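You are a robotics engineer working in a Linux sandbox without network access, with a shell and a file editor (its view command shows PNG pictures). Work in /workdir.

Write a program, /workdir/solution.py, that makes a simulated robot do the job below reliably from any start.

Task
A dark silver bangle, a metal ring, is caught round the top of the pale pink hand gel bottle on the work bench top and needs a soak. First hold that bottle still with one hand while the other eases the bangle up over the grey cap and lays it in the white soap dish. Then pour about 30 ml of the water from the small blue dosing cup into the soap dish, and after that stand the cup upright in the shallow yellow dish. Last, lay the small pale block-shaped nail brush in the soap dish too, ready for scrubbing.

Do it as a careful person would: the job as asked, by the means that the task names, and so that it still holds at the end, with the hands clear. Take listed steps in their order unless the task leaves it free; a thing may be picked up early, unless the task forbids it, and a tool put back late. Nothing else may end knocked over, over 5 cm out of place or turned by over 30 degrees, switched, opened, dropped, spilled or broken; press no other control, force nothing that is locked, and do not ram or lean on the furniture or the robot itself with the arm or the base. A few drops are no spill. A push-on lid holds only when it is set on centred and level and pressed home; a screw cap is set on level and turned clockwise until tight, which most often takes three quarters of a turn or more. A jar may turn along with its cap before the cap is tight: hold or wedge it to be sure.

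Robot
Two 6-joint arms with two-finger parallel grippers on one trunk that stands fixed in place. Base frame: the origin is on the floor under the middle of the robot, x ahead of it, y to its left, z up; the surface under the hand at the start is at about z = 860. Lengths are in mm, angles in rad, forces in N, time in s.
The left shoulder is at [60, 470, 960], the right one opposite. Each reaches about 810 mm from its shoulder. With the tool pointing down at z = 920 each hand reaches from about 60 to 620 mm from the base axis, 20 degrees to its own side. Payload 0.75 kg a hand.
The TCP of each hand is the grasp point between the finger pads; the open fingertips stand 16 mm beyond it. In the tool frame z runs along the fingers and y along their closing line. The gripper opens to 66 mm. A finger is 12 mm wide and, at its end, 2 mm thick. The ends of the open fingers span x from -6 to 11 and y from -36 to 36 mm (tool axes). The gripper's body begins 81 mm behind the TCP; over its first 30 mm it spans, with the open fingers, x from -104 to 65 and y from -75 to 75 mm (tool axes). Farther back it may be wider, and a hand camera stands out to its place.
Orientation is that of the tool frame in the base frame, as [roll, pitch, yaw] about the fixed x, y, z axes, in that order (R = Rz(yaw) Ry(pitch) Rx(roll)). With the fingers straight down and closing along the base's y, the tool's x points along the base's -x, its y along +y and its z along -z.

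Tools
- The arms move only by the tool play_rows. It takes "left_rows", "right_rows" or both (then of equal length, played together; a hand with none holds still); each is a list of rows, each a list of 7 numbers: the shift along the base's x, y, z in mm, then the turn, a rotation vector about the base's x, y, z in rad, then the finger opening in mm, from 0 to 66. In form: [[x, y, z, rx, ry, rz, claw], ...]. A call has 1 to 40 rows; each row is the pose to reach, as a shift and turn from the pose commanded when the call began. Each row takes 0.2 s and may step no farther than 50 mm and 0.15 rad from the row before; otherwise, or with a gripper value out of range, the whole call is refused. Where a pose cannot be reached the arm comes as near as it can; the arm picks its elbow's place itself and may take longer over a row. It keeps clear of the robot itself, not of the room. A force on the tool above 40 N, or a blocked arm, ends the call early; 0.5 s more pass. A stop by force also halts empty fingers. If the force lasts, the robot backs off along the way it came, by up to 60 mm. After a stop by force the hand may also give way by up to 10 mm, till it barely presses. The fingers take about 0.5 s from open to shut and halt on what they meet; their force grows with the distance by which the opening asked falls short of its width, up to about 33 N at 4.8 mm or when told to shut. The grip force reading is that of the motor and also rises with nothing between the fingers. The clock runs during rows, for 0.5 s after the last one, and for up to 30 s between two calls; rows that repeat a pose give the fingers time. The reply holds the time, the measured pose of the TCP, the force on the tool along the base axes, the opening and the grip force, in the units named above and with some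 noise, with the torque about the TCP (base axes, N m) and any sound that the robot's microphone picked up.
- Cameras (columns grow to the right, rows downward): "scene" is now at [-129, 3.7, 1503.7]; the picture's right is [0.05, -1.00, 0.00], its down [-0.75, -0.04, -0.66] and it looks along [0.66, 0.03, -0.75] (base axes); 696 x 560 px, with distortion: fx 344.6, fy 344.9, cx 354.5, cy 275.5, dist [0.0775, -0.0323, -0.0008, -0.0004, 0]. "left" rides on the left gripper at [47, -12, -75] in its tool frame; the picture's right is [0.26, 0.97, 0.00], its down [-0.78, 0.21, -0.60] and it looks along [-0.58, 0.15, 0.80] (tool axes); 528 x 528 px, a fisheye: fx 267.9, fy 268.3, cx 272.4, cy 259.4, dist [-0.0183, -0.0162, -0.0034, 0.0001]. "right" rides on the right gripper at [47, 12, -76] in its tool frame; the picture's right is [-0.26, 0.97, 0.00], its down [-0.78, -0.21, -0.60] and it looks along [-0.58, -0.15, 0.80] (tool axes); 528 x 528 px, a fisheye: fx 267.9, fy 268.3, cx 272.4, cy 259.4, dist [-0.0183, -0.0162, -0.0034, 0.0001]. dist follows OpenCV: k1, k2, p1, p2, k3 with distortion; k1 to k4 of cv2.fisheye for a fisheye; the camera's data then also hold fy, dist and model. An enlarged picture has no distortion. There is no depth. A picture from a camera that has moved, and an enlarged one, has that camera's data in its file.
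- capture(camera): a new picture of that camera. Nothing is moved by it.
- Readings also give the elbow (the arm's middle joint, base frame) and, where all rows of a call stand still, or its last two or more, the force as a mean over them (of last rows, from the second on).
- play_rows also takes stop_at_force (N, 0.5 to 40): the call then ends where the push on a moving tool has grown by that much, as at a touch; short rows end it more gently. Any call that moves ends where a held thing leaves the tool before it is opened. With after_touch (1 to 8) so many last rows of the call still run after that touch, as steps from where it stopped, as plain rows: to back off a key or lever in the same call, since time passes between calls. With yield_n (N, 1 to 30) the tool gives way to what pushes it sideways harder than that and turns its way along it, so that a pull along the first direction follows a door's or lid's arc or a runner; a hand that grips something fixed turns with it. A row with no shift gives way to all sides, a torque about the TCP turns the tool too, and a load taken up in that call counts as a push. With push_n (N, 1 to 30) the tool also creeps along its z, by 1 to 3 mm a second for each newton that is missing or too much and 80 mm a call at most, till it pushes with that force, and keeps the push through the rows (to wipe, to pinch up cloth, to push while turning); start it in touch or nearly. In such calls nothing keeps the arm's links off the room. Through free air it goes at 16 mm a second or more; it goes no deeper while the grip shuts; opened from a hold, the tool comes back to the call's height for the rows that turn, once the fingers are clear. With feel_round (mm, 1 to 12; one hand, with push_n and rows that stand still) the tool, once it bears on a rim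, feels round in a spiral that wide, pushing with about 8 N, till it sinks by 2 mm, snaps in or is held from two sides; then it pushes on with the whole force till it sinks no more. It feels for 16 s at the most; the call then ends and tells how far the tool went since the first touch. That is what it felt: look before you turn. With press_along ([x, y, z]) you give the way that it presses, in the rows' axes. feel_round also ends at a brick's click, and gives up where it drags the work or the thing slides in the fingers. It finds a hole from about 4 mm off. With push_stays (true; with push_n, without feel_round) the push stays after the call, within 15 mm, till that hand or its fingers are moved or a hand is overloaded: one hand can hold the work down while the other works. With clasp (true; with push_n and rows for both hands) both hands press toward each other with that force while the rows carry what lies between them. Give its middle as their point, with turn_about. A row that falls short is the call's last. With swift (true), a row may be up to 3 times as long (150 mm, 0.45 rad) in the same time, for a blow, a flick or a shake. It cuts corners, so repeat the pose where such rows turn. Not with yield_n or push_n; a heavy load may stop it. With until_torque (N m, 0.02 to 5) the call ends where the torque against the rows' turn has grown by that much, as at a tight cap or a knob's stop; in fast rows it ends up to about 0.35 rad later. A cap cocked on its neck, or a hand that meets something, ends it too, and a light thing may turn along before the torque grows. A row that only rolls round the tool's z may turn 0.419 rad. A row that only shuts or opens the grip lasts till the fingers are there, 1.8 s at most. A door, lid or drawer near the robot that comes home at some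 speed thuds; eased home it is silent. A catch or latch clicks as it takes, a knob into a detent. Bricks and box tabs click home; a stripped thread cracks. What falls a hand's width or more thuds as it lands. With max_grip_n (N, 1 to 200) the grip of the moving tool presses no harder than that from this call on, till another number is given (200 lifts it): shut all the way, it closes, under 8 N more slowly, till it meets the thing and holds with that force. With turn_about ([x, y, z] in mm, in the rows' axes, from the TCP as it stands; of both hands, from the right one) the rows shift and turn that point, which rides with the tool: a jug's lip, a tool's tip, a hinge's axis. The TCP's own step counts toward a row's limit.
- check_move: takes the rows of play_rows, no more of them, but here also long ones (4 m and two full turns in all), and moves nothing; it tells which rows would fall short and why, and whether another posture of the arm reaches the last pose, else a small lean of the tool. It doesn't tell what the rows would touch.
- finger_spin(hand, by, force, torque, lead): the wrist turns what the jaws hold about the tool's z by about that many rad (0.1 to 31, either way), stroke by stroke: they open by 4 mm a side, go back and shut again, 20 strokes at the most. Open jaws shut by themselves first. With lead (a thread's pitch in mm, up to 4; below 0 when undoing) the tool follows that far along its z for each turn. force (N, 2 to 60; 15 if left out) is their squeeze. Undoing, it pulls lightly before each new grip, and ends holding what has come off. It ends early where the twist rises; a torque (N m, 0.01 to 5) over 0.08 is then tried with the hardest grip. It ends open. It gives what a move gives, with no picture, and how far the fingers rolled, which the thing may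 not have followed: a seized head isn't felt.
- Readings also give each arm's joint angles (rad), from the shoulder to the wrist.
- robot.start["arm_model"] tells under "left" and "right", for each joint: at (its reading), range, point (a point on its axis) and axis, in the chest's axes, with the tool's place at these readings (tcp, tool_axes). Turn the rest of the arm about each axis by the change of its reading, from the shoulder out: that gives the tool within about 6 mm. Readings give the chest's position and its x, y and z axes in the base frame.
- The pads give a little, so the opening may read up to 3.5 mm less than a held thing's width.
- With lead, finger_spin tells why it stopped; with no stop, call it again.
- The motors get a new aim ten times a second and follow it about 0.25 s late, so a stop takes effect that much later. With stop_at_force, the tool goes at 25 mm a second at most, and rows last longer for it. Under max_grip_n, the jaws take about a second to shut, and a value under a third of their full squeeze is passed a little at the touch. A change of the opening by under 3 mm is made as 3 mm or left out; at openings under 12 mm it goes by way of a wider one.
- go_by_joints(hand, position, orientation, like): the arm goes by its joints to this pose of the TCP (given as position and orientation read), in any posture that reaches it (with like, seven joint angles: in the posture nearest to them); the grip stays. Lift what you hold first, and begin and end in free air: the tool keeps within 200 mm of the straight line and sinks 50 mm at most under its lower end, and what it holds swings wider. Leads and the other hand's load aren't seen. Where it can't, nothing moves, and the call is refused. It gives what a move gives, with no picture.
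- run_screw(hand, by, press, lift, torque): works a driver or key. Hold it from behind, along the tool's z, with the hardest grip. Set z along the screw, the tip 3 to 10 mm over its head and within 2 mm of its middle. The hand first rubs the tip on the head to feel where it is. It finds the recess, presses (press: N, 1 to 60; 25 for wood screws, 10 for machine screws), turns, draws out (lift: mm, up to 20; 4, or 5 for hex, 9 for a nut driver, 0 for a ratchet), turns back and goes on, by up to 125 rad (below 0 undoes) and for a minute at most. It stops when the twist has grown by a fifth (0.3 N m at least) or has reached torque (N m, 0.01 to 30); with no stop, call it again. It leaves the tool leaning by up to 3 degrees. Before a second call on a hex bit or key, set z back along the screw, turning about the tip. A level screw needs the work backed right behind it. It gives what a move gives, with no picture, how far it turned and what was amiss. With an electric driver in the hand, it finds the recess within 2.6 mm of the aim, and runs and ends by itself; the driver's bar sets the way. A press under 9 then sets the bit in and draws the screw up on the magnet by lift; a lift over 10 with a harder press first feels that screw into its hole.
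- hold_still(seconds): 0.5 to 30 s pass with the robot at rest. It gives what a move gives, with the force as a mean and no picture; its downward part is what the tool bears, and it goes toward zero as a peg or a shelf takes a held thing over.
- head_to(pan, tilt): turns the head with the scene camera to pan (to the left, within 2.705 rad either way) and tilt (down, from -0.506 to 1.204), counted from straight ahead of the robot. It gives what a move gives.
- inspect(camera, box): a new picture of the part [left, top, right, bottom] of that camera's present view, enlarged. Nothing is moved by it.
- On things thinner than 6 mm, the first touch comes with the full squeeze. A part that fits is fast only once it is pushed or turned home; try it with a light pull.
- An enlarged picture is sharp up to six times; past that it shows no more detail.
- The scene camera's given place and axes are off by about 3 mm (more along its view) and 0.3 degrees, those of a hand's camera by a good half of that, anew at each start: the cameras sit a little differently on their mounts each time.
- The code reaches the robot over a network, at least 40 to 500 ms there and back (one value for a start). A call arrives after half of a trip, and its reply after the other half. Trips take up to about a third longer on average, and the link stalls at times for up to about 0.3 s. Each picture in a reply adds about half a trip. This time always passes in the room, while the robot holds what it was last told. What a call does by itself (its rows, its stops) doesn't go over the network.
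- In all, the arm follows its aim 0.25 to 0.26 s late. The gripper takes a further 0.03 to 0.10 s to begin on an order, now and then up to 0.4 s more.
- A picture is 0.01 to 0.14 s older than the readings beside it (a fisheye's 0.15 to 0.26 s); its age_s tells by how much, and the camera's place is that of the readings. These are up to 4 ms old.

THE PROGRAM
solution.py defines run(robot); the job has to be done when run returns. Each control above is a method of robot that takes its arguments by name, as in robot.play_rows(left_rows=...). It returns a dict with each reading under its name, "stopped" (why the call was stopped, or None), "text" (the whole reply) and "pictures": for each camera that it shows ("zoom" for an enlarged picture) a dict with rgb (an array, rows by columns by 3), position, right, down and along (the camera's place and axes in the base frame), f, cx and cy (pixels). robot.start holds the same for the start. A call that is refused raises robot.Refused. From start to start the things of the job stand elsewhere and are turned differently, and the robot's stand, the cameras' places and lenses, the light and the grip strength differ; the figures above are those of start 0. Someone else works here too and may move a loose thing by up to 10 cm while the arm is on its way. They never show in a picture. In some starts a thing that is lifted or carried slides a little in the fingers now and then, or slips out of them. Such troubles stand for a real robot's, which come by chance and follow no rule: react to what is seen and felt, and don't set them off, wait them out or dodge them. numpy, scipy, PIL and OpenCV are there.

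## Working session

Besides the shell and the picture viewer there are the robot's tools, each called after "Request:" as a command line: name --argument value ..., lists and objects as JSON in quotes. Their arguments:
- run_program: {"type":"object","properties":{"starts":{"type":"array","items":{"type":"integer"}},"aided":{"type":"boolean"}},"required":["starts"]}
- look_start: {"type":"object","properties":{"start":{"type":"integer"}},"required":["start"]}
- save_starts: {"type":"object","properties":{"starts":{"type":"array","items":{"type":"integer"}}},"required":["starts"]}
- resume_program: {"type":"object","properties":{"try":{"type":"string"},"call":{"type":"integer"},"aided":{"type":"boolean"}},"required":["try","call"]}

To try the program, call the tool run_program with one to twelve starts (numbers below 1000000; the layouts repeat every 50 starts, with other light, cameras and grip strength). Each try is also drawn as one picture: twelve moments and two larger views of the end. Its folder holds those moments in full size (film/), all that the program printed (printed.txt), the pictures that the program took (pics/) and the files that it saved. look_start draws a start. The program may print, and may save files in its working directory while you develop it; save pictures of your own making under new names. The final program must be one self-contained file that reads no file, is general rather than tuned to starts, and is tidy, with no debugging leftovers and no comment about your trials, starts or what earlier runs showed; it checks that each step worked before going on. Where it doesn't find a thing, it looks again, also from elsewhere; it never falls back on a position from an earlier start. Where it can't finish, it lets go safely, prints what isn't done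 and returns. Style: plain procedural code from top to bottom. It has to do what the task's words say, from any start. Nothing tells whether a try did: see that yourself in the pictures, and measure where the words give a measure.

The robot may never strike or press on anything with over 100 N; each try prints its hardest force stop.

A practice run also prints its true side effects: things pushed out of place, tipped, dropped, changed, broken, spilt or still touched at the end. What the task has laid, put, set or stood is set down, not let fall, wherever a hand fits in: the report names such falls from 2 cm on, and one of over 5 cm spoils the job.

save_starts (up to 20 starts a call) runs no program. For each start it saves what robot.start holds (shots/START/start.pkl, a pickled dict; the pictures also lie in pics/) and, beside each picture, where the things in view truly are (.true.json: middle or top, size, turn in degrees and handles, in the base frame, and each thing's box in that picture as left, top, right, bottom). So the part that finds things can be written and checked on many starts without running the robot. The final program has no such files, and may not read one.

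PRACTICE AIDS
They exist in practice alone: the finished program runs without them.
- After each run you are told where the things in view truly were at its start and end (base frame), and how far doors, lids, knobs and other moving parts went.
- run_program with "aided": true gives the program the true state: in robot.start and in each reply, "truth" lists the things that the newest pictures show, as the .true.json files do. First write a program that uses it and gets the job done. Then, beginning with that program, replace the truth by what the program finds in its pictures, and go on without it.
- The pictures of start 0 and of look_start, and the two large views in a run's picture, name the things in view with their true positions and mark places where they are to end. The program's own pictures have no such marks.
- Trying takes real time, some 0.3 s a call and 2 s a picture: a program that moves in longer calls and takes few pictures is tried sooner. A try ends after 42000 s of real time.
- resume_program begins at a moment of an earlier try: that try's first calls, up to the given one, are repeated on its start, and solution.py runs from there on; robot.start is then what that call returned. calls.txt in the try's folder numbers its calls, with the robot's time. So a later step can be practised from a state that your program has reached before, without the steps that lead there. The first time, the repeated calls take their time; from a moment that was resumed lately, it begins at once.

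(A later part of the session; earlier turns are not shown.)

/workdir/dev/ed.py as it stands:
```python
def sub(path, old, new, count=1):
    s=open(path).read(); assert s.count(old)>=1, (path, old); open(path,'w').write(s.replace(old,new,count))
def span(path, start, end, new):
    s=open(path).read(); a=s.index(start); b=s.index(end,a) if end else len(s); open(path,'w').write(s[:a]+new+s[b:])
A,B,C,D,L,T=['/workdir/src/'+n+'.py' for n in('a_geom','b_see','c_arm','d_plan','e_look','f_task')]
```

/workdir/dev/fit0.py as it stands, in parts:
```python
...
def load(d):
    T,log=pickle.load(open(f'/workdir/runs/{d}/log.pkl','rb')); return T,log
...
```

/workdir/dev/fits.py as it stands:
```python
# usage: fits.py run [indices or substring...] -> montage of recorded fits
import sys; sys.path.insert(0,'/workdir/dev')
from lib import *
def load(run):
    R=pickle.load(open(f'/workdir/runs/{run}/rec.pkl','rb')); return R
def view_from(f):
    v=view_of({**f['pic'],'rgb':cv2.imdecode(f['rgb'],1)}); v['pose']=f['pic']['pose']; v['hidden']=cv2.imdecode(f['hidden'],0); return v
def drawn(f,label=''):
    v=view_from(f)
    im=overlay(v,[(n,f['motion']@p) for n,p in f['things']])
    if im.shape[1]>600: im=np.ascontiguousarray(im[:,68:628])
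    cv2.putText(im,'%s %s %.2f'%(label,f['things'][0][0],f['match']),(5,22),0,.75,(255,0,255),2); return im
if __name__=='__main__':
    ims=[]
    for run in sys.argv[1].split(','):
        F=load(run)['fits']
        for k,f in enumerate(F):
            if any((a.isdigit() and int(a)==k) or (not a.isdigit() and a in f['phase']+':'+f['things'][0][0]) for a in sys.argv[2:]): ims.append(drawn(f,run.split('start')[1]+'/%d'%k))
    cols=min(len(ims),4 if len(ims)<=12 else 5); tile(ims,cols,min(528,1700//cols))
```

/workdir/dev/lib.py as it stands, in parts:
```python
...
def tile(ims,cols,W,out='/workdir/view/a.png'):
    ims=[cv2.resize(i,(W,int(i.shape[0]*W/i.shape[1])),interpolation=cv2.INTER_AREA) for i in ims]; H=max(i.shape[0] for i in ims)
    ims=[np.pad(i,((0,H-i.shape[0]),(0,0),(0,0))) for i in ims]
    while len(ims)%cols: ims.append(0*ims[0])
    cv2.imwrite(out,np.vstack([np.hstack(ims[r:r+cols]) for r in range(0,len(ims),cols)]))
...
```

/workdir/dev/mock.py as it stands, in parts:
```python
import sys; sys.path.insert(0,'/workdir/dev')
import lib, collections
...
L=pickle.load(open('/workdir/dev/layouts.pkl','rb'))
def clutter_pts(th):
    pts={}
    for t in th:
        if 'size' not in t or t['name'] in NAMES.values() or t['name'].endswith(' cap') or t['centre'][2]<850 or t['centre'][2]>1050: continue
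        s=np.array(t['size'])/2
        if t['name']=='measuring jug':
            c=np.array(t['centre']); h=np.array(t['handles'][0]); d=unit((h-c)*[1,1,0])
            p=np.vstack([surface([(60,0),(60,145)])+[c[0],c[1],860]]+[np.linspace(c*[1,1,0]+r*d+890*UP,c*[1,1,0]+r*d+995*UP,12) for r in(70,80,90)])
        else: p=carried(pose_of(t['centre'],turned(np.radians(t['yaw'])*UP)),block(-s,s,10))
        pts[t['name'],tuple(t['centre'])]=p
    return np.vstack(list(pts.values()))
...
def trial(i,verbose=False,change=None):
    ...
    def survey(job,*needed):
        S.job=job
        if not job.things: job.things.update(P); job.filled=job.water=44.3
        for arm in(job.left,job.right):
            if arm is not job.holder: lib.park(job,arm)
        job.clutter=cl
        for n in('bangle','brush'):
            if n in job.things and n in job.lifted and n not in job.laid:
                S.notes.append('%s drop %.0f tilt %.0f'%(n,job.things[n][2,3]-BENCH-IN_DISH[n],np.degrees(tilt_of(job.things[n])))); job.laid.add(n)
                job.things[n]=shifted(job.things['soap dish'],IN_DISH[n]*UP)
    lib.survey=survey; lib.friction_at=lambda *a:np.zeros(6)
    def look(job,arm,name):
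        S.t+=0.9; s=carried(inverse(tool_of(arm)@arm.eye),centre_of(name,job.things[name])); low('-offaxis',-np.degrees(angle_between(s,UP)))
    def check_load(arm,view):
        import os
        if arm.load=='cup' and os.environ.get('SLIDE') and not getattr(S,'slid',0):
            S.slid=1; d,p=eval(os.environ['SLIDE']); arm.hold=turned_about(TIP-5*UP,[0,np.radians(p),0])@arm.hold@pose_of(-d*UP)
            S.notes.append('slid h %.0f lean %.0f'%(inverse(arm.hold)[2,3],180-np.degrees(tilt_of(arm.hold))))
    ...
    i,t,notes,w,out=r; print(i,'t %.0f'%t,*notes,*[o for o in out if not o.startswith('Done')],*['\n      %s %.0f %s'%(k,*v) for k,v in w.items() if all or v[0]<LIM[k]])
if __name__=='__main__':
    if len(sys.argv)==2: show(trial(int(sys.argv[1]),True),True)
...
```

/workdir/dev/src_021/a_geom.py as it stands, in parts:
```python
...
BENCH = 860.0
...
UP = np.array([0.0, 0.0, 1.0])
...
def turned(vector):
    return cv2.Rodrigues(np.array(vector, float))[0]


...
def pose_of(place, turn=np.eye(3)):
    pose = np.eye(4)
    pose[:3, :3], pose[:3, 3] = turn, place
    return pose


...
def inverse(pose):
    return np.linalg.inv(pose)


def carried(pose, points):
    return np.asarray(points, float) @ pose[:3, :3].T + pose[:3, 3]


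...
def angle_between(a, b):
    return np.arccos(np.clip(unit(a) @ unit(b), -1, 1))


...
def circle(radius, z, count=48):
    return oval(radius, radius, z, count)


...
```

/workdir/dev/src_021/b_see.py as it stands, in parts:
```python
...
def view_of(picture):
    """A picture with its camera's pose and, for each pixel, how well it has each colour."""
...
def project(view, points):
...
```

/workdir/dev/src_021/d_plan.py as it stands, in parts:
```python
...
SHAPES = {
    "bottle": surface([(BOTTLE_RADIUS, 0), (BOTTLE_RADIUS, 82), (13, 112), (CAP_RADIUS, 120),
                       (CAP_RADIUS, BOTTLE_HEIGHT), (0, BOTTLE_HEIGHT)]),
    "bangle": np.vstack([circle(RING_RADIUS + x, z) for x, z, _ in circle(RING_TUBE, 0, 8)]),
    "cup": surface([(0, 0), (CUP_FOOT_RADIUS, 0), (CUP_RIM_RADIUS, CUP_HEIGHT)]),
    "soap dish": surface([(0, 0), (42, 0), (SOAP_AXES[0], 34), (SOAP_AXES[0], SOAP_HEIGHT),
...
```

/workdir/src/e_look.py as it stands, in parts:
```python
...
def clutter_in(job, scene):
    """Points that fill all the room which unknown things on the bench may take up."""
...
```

```bash
cd /workdir; export OMP_NUM_THREADS=1 OPENBLAS_NUM_THREADS=1; python - <<'E'
import sys; sys.path.insert(0,'/workdir/dev')
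from ed import *
sub('/workdir/dev/mock.py','        job.clutter=cl\n','''        job.clutter=cl
        if __import__("os").environ.get("SEEN"):
            rs=[r for r in sorted(glob.glob('/workdir/runs/*/rec.pkl')) if int(r.split('start')[1].split('/')[0])%50==i and int(r.split('/')[3][:3]) in (11,12,13,20,21)]
            if not hasattr(S,'seen'): cs=[c for c in (pickle.load(open(r,'rb')).get('clutter') for r in rs) if c is not None]; S.seen=cKDTree(cs[-1].astype(float)) if cs else None; S.notes.append('slid: seen' if cs else 'slid: NO REC')
            if S.seen is not None: job.clutter=S.seen
''')
E
POUR=1 SEEN=1 timeout 570 python dev/mock.py | cut -c1-150
```

```text
0 t 189 slid: seen pour c0.2 dip 8 roll 101 across 0.04 rim 11
1 t 182 slid: seen pour c0.1 dip 8 roll -95 across 0.10 rim 10
2 t 183 slid: seen pour c0.5 dip 8 roll -101 across 0.28 rim 9
3 t 182 slid: NO REC pour c0.1 dip 8 roll -95 across 0.10 rim 11
4 t 182 slid: NO REC pour c0.2 dip 8 roll -95 across 0.20 rim 10
5 t 182 slid: seen pour c0.1 dip 8 roll 101 across 0.04 rim 11
6 t 180 slid: seen pour c1.5 dip 4 roll 87 across 0.22 rim 11 
      clutter 1 pour_water/pour 
      -cost -13 soak_bangle/lay_in_soap_dish/plan
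7 t 195 slid: seen pour c0.0 dip 8 roll -101 across 0.07 rim 10
8 t 179 slid: seen pour c0.2 dip 8 roll 95 across 0.24 rim 10
9 t 182 slid: seen pour c0.1 dip 8 roll -95 across 0.17 rim 10
10 t 178 slid: seen pour c0.0 dip 8 roll 101 across 0.02 rim 10 
      clutter 4 lay_brush/lay_in_soap_dish/release
11 t 180 slid: seen pour c0.2 dip 8 roll 101 across 0.24 rim 12
12 t 184 slid: seen pour c0.1 dip 8 roll -101 across 0.17 rim 9 
      clutter 3 lay_brush/lay_in_soap_dish
13 t 183 slid: seen pour c0.8 dip 4 roll -87 across 0.24 rim 10
14 t 201 slid: seen pour c0.0 dip 8 roll -95 across 0.03 rim 11 
      -twist -174 lay_brush/take_brush/reach/approach 
      body 9 lay_brush/take_brush/reach 
      -cost -17 lay_brush/take_brush/reach/approach/lookout
15 t 182 slid: NO REC pour c0.2 dip 8 roll -95 across 0.20 rim 10
16 t 182 slid: seen pour c0.1 dip 8 roll -95 across 0.10 rim 10
17 t 191 slid: NO REC pour c0.1 dip 8 roll -95 across 0.18 rim 10
18 t 182 slid: seen pour c0.1 dip 8 roll -95 across 0.10 rim 10
19 t 187 slid: seen pour c0.1 dip 8 roll -90 across 0.21 rim 10
20 t 179 slid: seen pour c2.3 dip 8 roll 101 across 0.43 rim 9 
      -cost -16 stand_cup/standings
21 t 181 slid: NO REC pour c0.2 dip 8 roll 95 across 0.20 rim 10
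22 t 181 slid: seen pour c0.1 dip 8 roll -101 across 0.02 rim 10
23 t 182 slid: seen pour c1.9 dip 4 roll 87 across 0.18 rim 10 
      clutter 2 pour_water/pour 
      -cost -14 soak_bangle/lay_in_soap_dish/plan
24 t 179 slid: NO REC pour c0.1 dip 8 roll -101 across 0.12 rim 10
25 t 183 slid: seen pour c0.8 dip 8 roll -101 across 0.49 rim 9
26 t 178 slid: seen pour c0.0 dip 8 roll 101 across 0.02 rim 11
27 t 179 slid: seen pour c0.2 dip 8 roll 101 across 0.26 rim 10 
      clutter 9 pour_water/pour
28 t 181 slid: NO REC pour c1.5 dip 8 roll 95 across 0.42 rim 9
29 t 189 slid: seen pour c0.2 dip 8 roll 101 across 0.17 rim 10 
      clutter 18 pour_water/take_cup/reach
30 t 184 slid: NO REC pour c0.1 dip 8 roll -95 across 0.11 rim 10
31 t 191 slid: seen pour c0.1 dip 8 roll -101 across 0.02 rim 11
32 t 185 slid: NO REC pour c0.6 dip 8 roll 95 across 0.35 rim 9
33 t 183 slid: seen pour c0.2 dip 8 roll -101 across 0.24 rim 9 
      clutter 16 lay_brush/lay_in_soap_dish/release
34 t 181 slid: seen pour c0.1 dip 8 roll -101 across 0.14 rim 10 
      clutter 9 lay_brush/lay_in_soap_dish
35 t 189 slid: NO REC pour c0.2 dip 8 roll -95 across 0.20 rim 10
36 t 192 slid: NO REC pour c0.5 dip 8 roll -101 across 0.06 rim 11
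37 t 179 slid: seen pour c0.5 dip 4 roll 87 across 0.01 rim 12 
      clutter 18 pour_water/take_cup/reach 
      -cost -12 soak_bangle/lay_in_soap_dish/plan
38 t 182 slid: seen pour c0.1 dip 8 roll -101 across 0.14 rim 10
39 t 182 slid: NO REC pour c0.1 dip 8 roll -95 across 0.10 rim 10
40 t 182 slid: seen pour c0.1 dip 8 roll -95 across 0.19 rim 10 
      body 9 lay_brush/take_brush/reach/approach
41 t 193 slid: NO REC pour c0.1 dip 8 roll -95 across 0.19 rim 10
42 t 183 slid: seen pour c0.1 dip 8 roll -95 across 0.13 rim 10 
      clutter 11 lay_brush/lay_in_soap_dish/release
43 t 179 slid: NO REC pour c1.1 dip 8 roll 101 across 0.14 rim 10
44 t 187 slid: NO REC pour c0.0 dip 8 roll 101 across 0.08 rim 10
45 t 186 slid: NO REC pour c0.1 dip 8 roll -101 across 0.05 rim 10
46 t 185 slid: NO REC pour c0.4 dip 8 roll -95 across 0.33 rim 9
47 t 180 slid: seen pour c0.1 dip 8 roll -101 across 0.13 rim 9
48 t 183 slid: seen pour c0.6 dip 8 roll -101 across 0.08 rim 10 
      -reach -594 soak_bangle/survey/park/travel 
      clutter 8 lay_brush/lay_in_soap_dish
49 t 179 slid: NO REC pour c1.3 dip 8 roll 101 across 0.52 rim 8
```

```bash
cd /workdir; export OMP_NUM_THREADS=1 OPENBLAS_NUM_THREADS=1
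cat > dev/clut.py <<'E'
# usage: clut.py run... -> scene picture, 'bare' map and clutter seen against the truth
import sys; sys.path.insert(0,'/workdir/dev')
from mock import *
def scene_of(run,k=0):
    fs=sorted(glob.glob(f'/workdir/runs/{run}/pics/*_scene.json'))[1:]; f=fs[k]; j=json.load(open(f))
    j['rgb']=cv2.imread(f[:-4]+'png')[:,:,::-1].copy(); return j
if __name__=='__main__':
    ims=[]
    for run in sys.argv[1:]:
        i=int(run.split('start')[1])%50; P,th=L[i]; v=view_of(scene_of(run))
        job=SimpleNamespace(things=P); seen=clutter_in(job,v).data; true=clutter_pts(th)
        crop=(slice(90,400),slice(130,600))
        ims+=[v['rgb'][crop][:,:,::-1].copy(),np.uint8(v['bare'][crop][...,None].repeat(3,2)*200)]
        im=np.full((620,940,3),255,np.uint8)
        for p in seen[np.argsort(seen[:,2])]: c=int(230-(p[2]-BENCH)*1.3); cv2.circle(im,(int(470-p[1]),int(800-p[0])),4,(c,c,c),-1)
        for p in true: cv2.circle(im,(int(470-p[1]),int(800-p[0])),1,(0,0,255),-1)
        for n,p in P.items():
            for q in carried(p,SHAPES[n])[::5]: cv2.circle(im,(int(470-q[1]),int(800-q[0])),1,(255,100,0),-1)
        cv2.putText(im,run,(5,600),0,1,(255,0,255),2); ims.append(im)
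    tile(ims,3,570)
E
python dev/clut.py 012_start156 012_start173 021_start410 021_start412
```

```text
Traceback (most recent call last):
  File "/workdir/dev/clut.py", line 10, in <module>
    i=int(run.split('start')[1])%50; P,th=L[i]; v=view_of(scene_of(run))
                                                          ~~~~~~~~^^^^^
  File "/workdir/dev/clut.py", line 5, in scene_of
    fs=sorted(glob.glob(f'/workdir/runs/{run}/pics/*_scene.json'))[1:]; f=fs[k]; j=json.load(open(f))
                                                                          ~~^^^
IndexError: list index out of range
```

View /workdir/view/a.png

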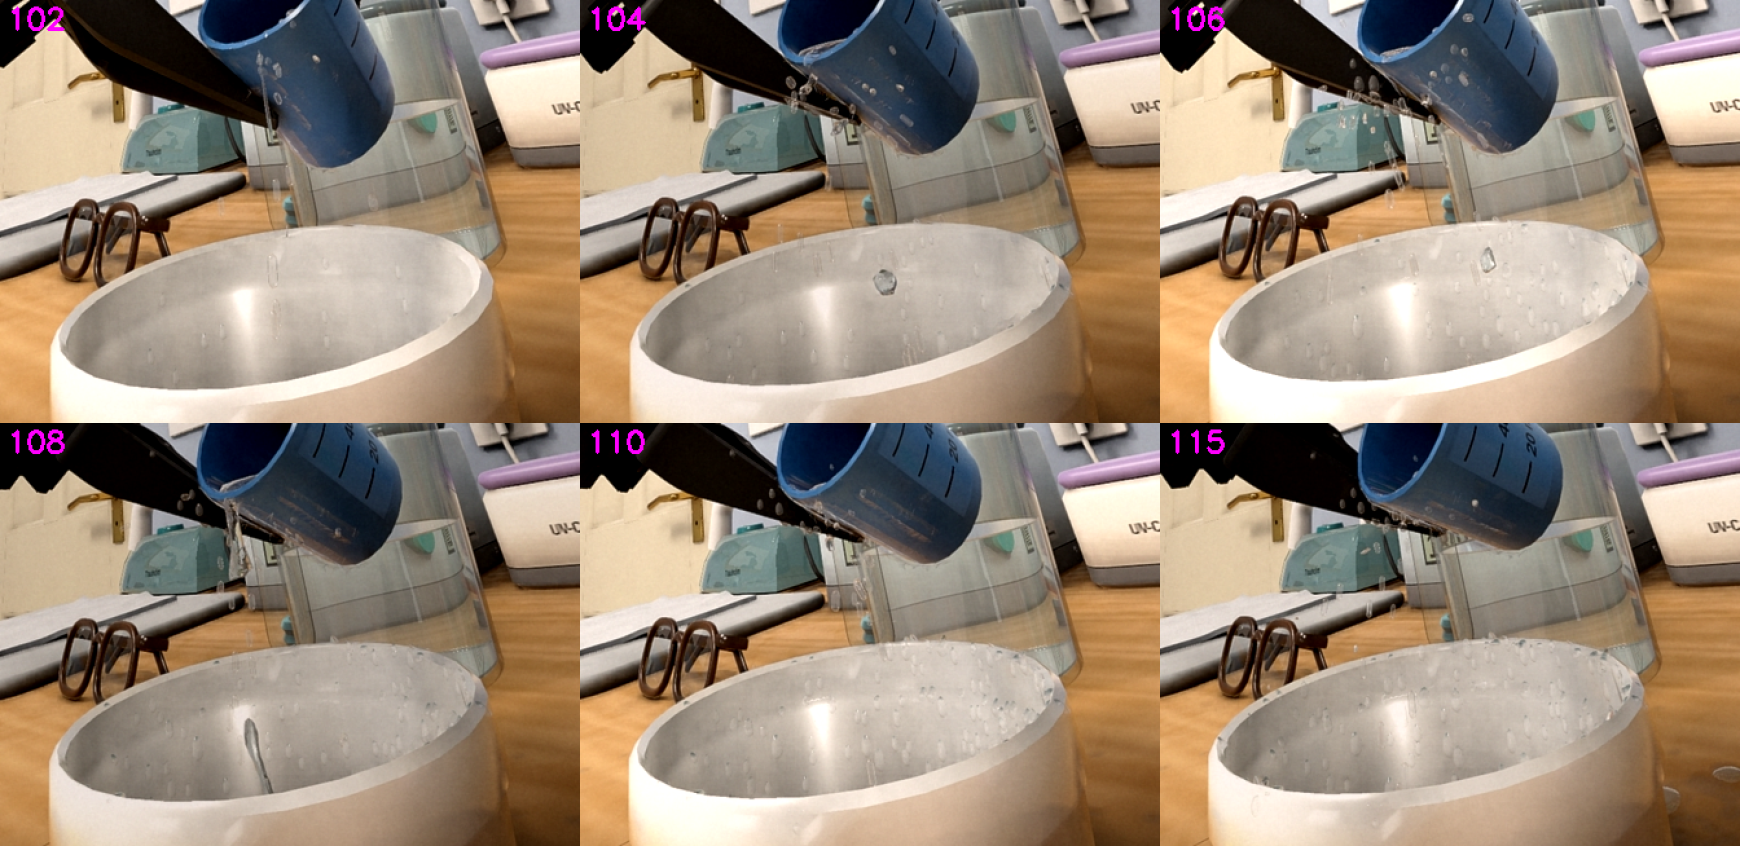

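```bash
cd /workdir; for d in runs/0{11,12,13,15,20,21}_*; do echo -n "$(basename $d):$(ls $d/pics/*_scene.json 2>/dev/null | wc -l) "; done; echo; ls runs/012_start156; df -h /workdir | tail -1
```

```text
011_start101:0 011_start106:0 011_start108:0 011_start113:0 011_start114:0 011_start121:0 011_start123:0 011_start128:0 011_start131:0 011_start137:0 011_start138:0 011_start140:0 012_start152:0 012_start156:0 012_start158:0 012_start163:0 012_start164:0 012_start169:0 012_start171:0 012_start173:0 012_start181:0 012_start187:0 012_start190:0 012_start198:0 013_start200:0 013_start202:0 013_start205:0 013_start207:0 013_start209:0 013_start210:0 013_start211:0 013_start212:0 013_start220:0 013_start226:0 013_start227:0 013_start229:0 015_start250:7 015_start251:7 015_start252:7 015_start253:7 015_start254:7 015_start255:7 015_start257:6 015_start259:5 015_start260:5 015_start264:6 015_start265:5 015_start266:7 020_start302:10 020_start305:8 020_start311:8 020_start316:8 020_start318:8 020_start322:8 020_start325:8 020_start329:8 020_start333:8 020_start334:8 020_start342:8 020_start347:10 021_start400:12 021_start402:10 021_start405:10 021_start407:12 021_start409:10 021_start410:23 021_start411:8 021_start412:8 021_start420:10 021_start426:10 021_start427:8 021_start429:15 
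calls.txt
film.png
log.txt
printed.txt
rec.pkl
solution.py
/dev/vda        252G  5.0G   77G   7% /
```

```bash
cd /workdir; export OMP_NUM_THREADS=1 OPENBLAS_NUM_THREADS=1; python - <<'E'
import sys; sys.path.insert(0,'/workdir/dev')
from ed import *
span('/workdir/dev/clut.py','def scene_of','if __name__','''def scene_of(run):
    F=pickle.load(open(f'/workdir/runs/{run}/rec.pkl','rb'))['fits']
    f=[f for f in F if f['phase'].startswith('pour_water/survey/unmoved')][0]
    return {**f['pic'],'rgb':cv2.imdecode(f['rgb'],1)}
''')
E
python dev/clut.py 012_start156 012_start173 021_start410 021_start412
```

```text
(no output)
```

View /workdir/view/a.png

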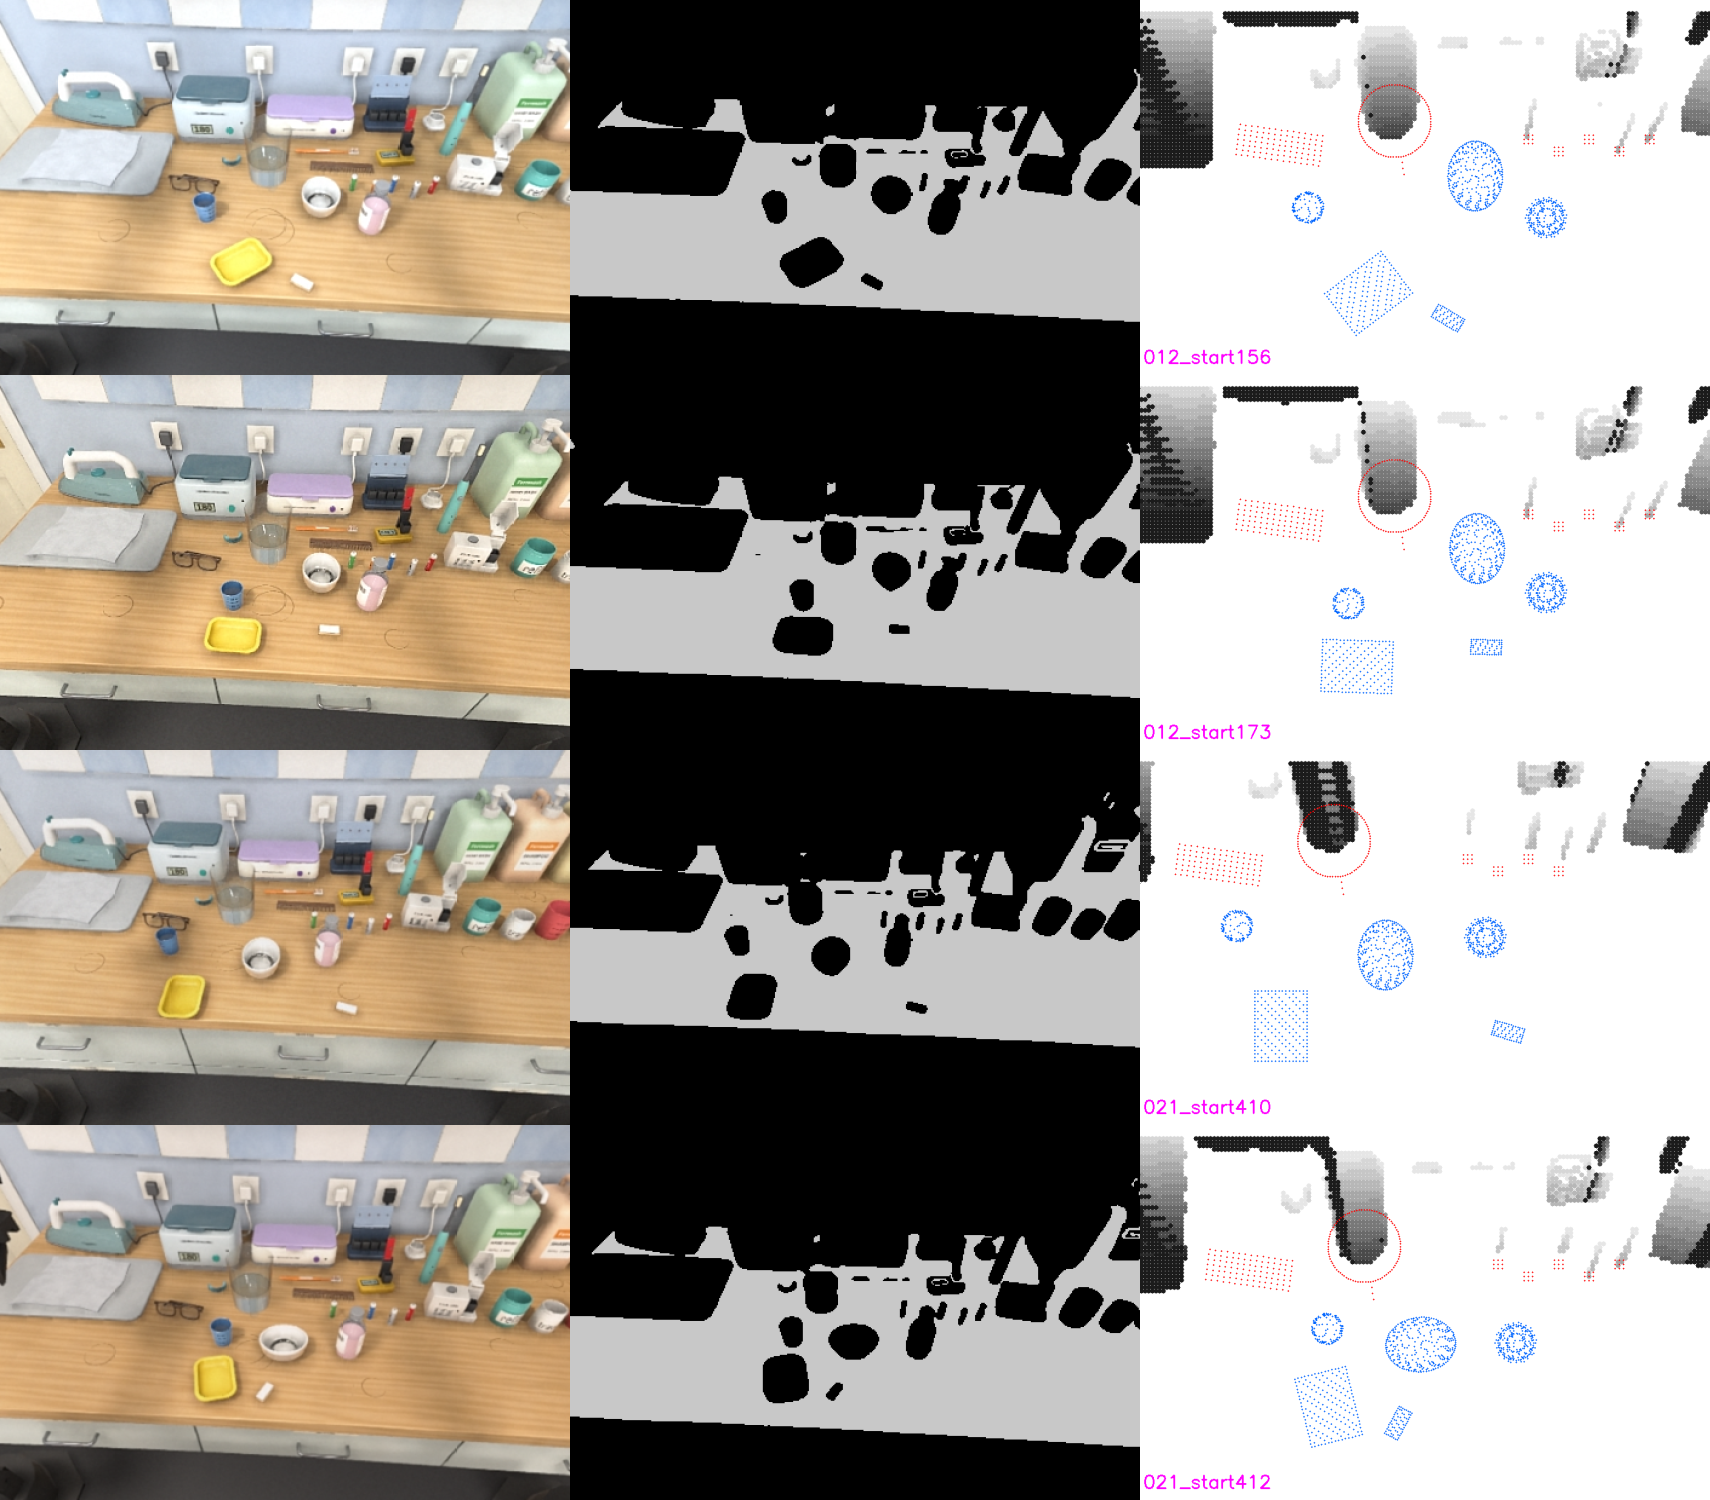

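```bash
cd /workdir; export OMP_NUM_THREADS=1 OPENBLAS_NUM_THREADS=1; cat > /tmp/jug.py <<'E'
import sys; sys.path.insert(0,'/workdir/dev')
from mock import *
from fits import load, view_from
print(collections.Counter((tuple(t['centre']),t['yaw'],tuple((np.array(t['handles'][0])-t['centre']).tolist())) for i in range(50) for t in [[t for t in L[i][1] if t['name']=='measuring jug' and 'centre' in t][0]]))
ims=[]
for run in sys.argv[1:]:
    i=int(run.split('start')[1])%50; t=[t for t in L[i][1] if t['name']=='measuring jug' and 'centre' in t][0]; c=np.array(t['centre'])
    best=[]
    for f in load(run)['fits']:
        if f['pic'].get('model')=='fisheye' and 'check_load' not in f['phase']:
            v=view_from(f); s=carried(inverse(v['pose']),c); a=angle_between(s,UP); px=project(v,c)[0]
            if a<0.85 and px[1]<330: best.append((np.linalg.norm(s)*(1+a),f,v))
    for _,f,v in sorted(best,key=lambda b:b[0])[:3:2]:
        im=cv2.resize(v['rgb'][:,:,::-1],None,fx=2,fy=2,interpolation=cv2.INTER_CUBIC); J=pose_of([c[0],c[1],BENCH],turned(np.radians(t['yaw'])*UP))
        sh=eval(open('/tmp/jugshape.txt').read())
        for u in project(v,carried(J,sh)): cv2.circle(im,(int(2*u[0]),int(2*u[1])),1,(0,0,255),-1)
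        u=np.clip(2*project(v,c)[0].astype(int),250,806); im=im[u[1]-250:u[1]+250,u[0]-250:u[0]+250].copy(); cv2.putText(im,run[9:]+f['phase'][:9],(5,22),0,.7,(255,0,255),2); ims.append(im)
tile(ims,4,440)
E
echo "np.vstack([circle(60,145),circle(50,0),[[x,0,z] for x in (60,70,80,90) for z in (30,135)],[[90,0,z] for z in range(30,135,10)]])" > /tmp/jugshape.txt
python /tmp/jug.py 021_start410 021_start412 020_start334 020_start342 012_start156 012_start198
```

```text
Traceback (most recent call last):
  File "/tmp/jug.py", line 4, in <module>
    print(collections.Counter((tuple(t['centre']),t['yaw'],tuple((np.array(t['handles'][0])-t['centre']).tolist())) for i in range(50) for t in [[t for t in L[i][1] if t['name']=='measuring jug' and 'centre' in t][0]]))
          ~~~~~~~~~~~~~~~~~~~^^^^^^^^^^^^^^^^^^^^^^^^^^^^^^^^^^^^^^^^^^^^^^^^^^^^^^^^^^^^^^^^^^^^^^^^^^^^^^^^^^^^^^^^^^^^^^^^^^^^^^^^^^^^^^^^^^^^^^^^^^^^^^^^^^^^^^^^^^^^^^^^^^^^^^^^^^^^^^^^^^^^^^^^^^^^^^^^^^^^^^^^^^^^^
  File "/tmp/jug.py", line 4, in <genexpr>
    print(collections.Counter((tuple(t['centre']),t['yaw'],tuple((np.array(t['handles'][0])-t['centre']).tolist())) for i in range(50) for t in [[t for t in L[i][1] if t['name']=='measuring jug' and 'centre' in t][0]]))
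                                                                                                                                                 ~~~~~~~~~~~~~~~~~~~~~~~~~~~~~~~~~~~~~~~~~~~~~~~~~~~~~~~~~~~~~~~~~~~~^^^
IndexError: list index out of range
```

View /workdir/view/a.png

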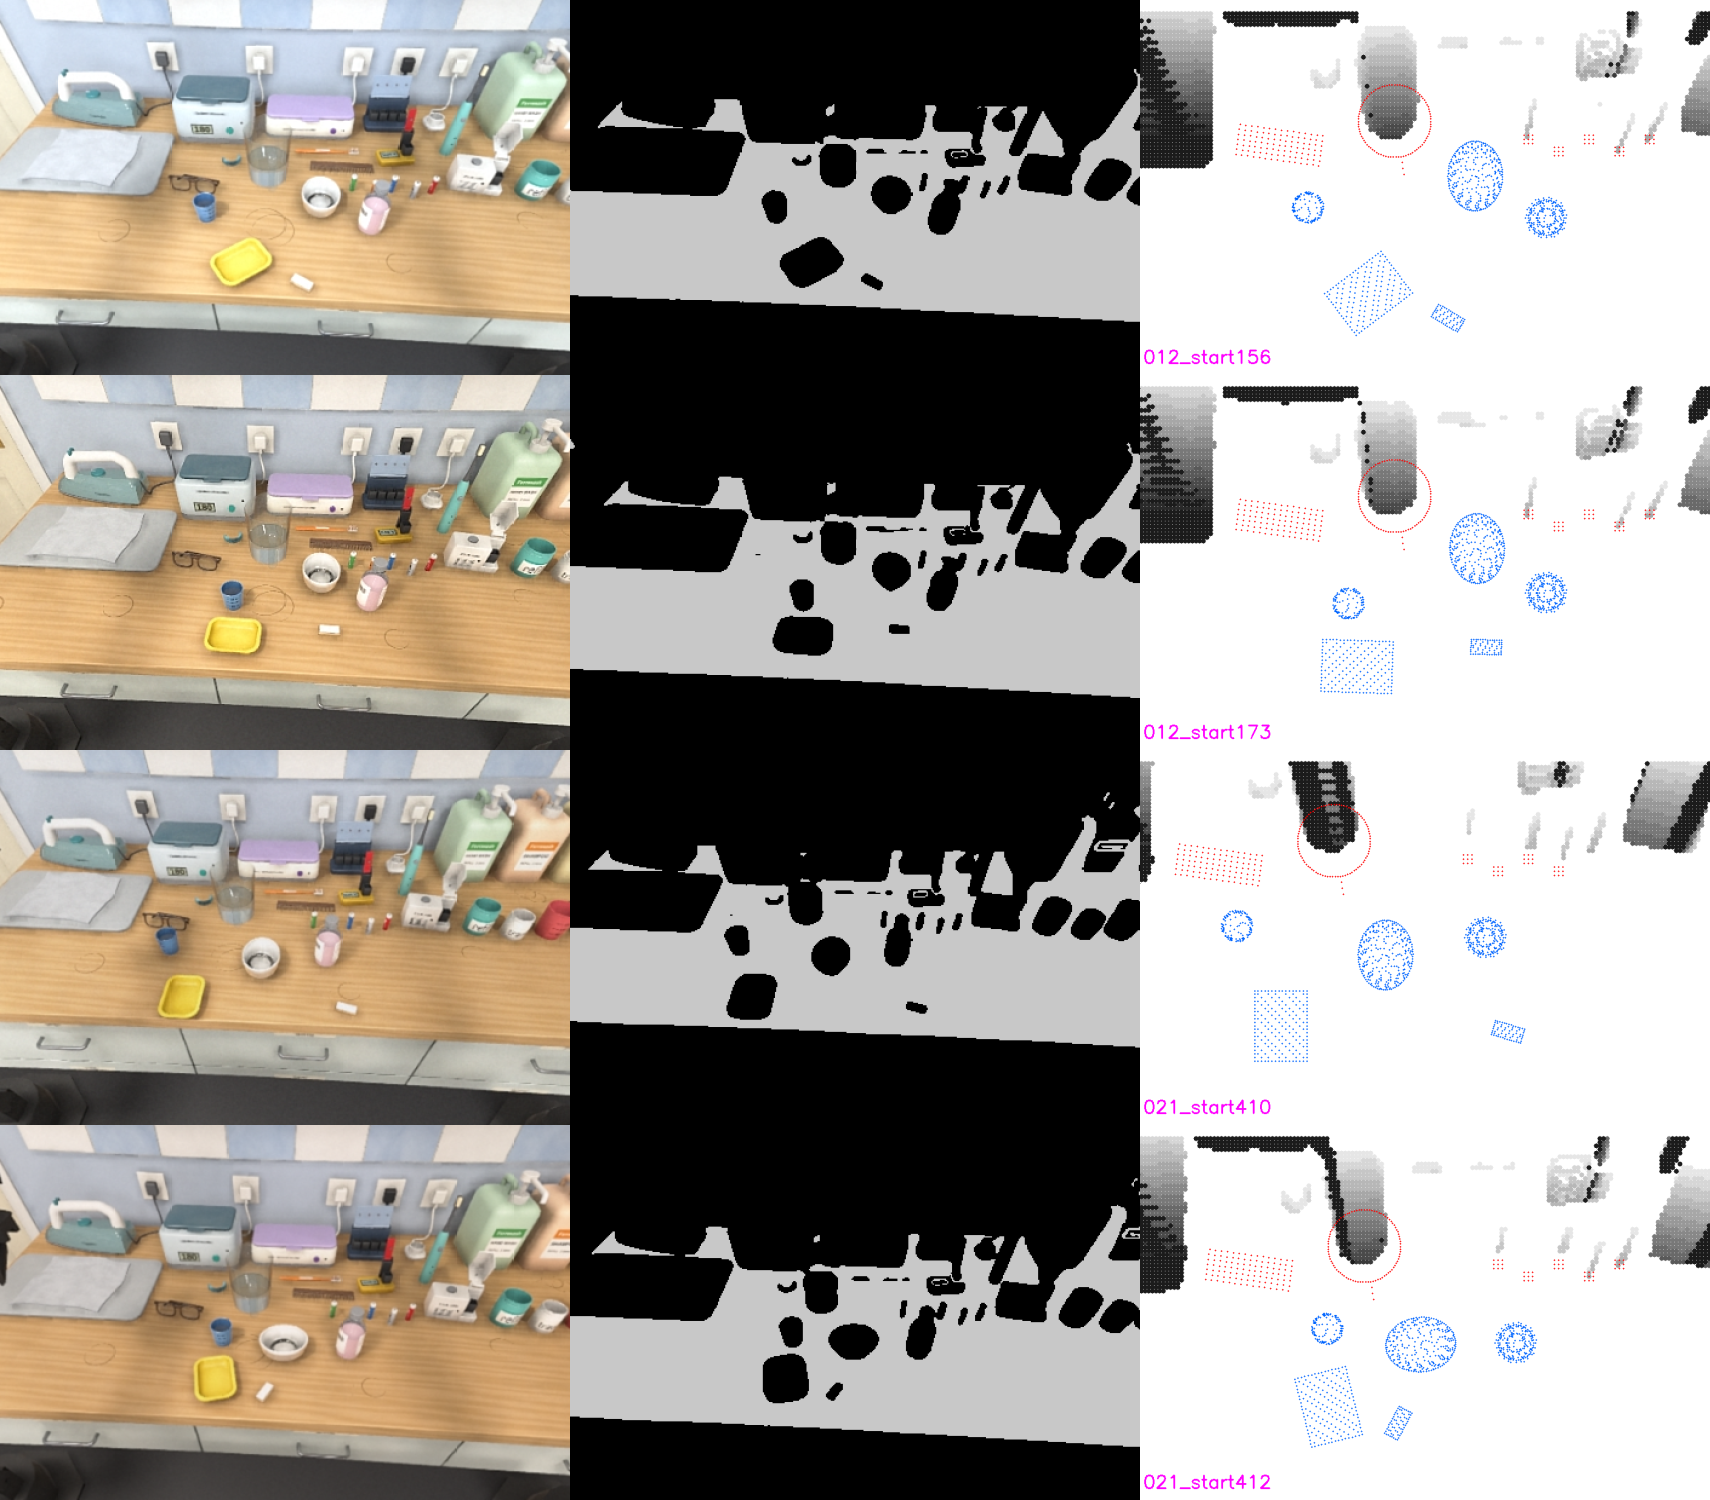

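```bash
cd /workdir; export OMP_NUM_THREADS=1 OPENBLAS_NUM_THREADS=1; sed -i 's/^print(collections.*$//' /tmp/jug.py; python - <<'E'
import sys; sys.path.insert(0,'/workdir/dev')
from mock import *
for i in range(50):
    th=L[i][1]; j=[t for t in th if t['name']=='measuring jug' and 'centre' in t]
    o={(t['name'],*t['centre'][:2]) for t in th if 'centre' in t and t['name'] in('folded glasses','rechargeable battery')}
    if not j or i<4: print(i,[(t['centre'],t['yaw'],t['handles']) for t in j[:1]],sorted(o))
print(collections.Counter(tuple(t['centre'][:2]) for i in range(50) for t in [t for t in L[i][1] if t['name']=='measuring jug' and 'centre' in t][:1]))
E
python /tmp/jug.py 021_start410 021_start412 020_start334 020_start342 012_start156 012_start198 && echo drawn
```

```text
0 [([600.0, 100.0, 932.0], -170.0, [[521.0, 86.0, 940.0]])] [('folded glasses', 560.0, 290.0), ('rechargeable battery', 550.0, -270.0), ('rechargeable battery', 570.0, -320.0), ('rechargeable battery', 570.0, -220.0), ('rechargeable battery', 570.0, -120.0)]
1 [([650.0, 100.0, 932.0], -170.0, [[571.0, 86.0, 940.0]])] [('folded glasses', 610.0, 290.0), ('rechargeable battery', 600.0, -170.0), ('rechargeable battery', 620.0, -120.0)]
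2 [([600.0, 50.0, 932.0], -170.0, [[521.0, 36.0, 940.0]])] [('folded glasses', 560.0, 240.0), ('rechargeable battery', 550.0, -320.0), ('rechargeable battery', 550.0, -220.0), ('rechargeable battery', 570.0, -370.0), ('rechargeable battery', 570.0, -270.0), ('rechargeable battery', 570.0, -170.0)]
3 [([650.0, 100.0, 932.0], -170.0, [[571.0, 86.0, 940.0]])] [('folded glasses', 610.0, 290.0), ('rechargeable battery', 600.0, -270.0), ('rechargeable battery', 600.0, -170.0), ('rechargeable battery', 620.0, -320.0), ('rechargeable battery', 620.0, -220.0), ('rechargeable battery', 620.0, -120.0)]
8 [] []
46 [] [('folded glasses', 510.0, 240.0), ('rechargeable battery', 500.0, -320.0), ('rechargeable battery', 500.0, -220.0), ('rechargeable battery', 520.0, -270.0), ('rechargeable battery', 520.0, -170.0)]
Counter({(650.0, 100.0): 8, (600.0, 50.0): 8, (600.0, 100.0): 7, (600.0, 150.0): 7, (550.0, 100.0): 6, (650.0, 150.0): 4, (550.0, 150.0): 4, (650.0, 50.0): 3, (550.0, 50.0): 1})
drawn
```

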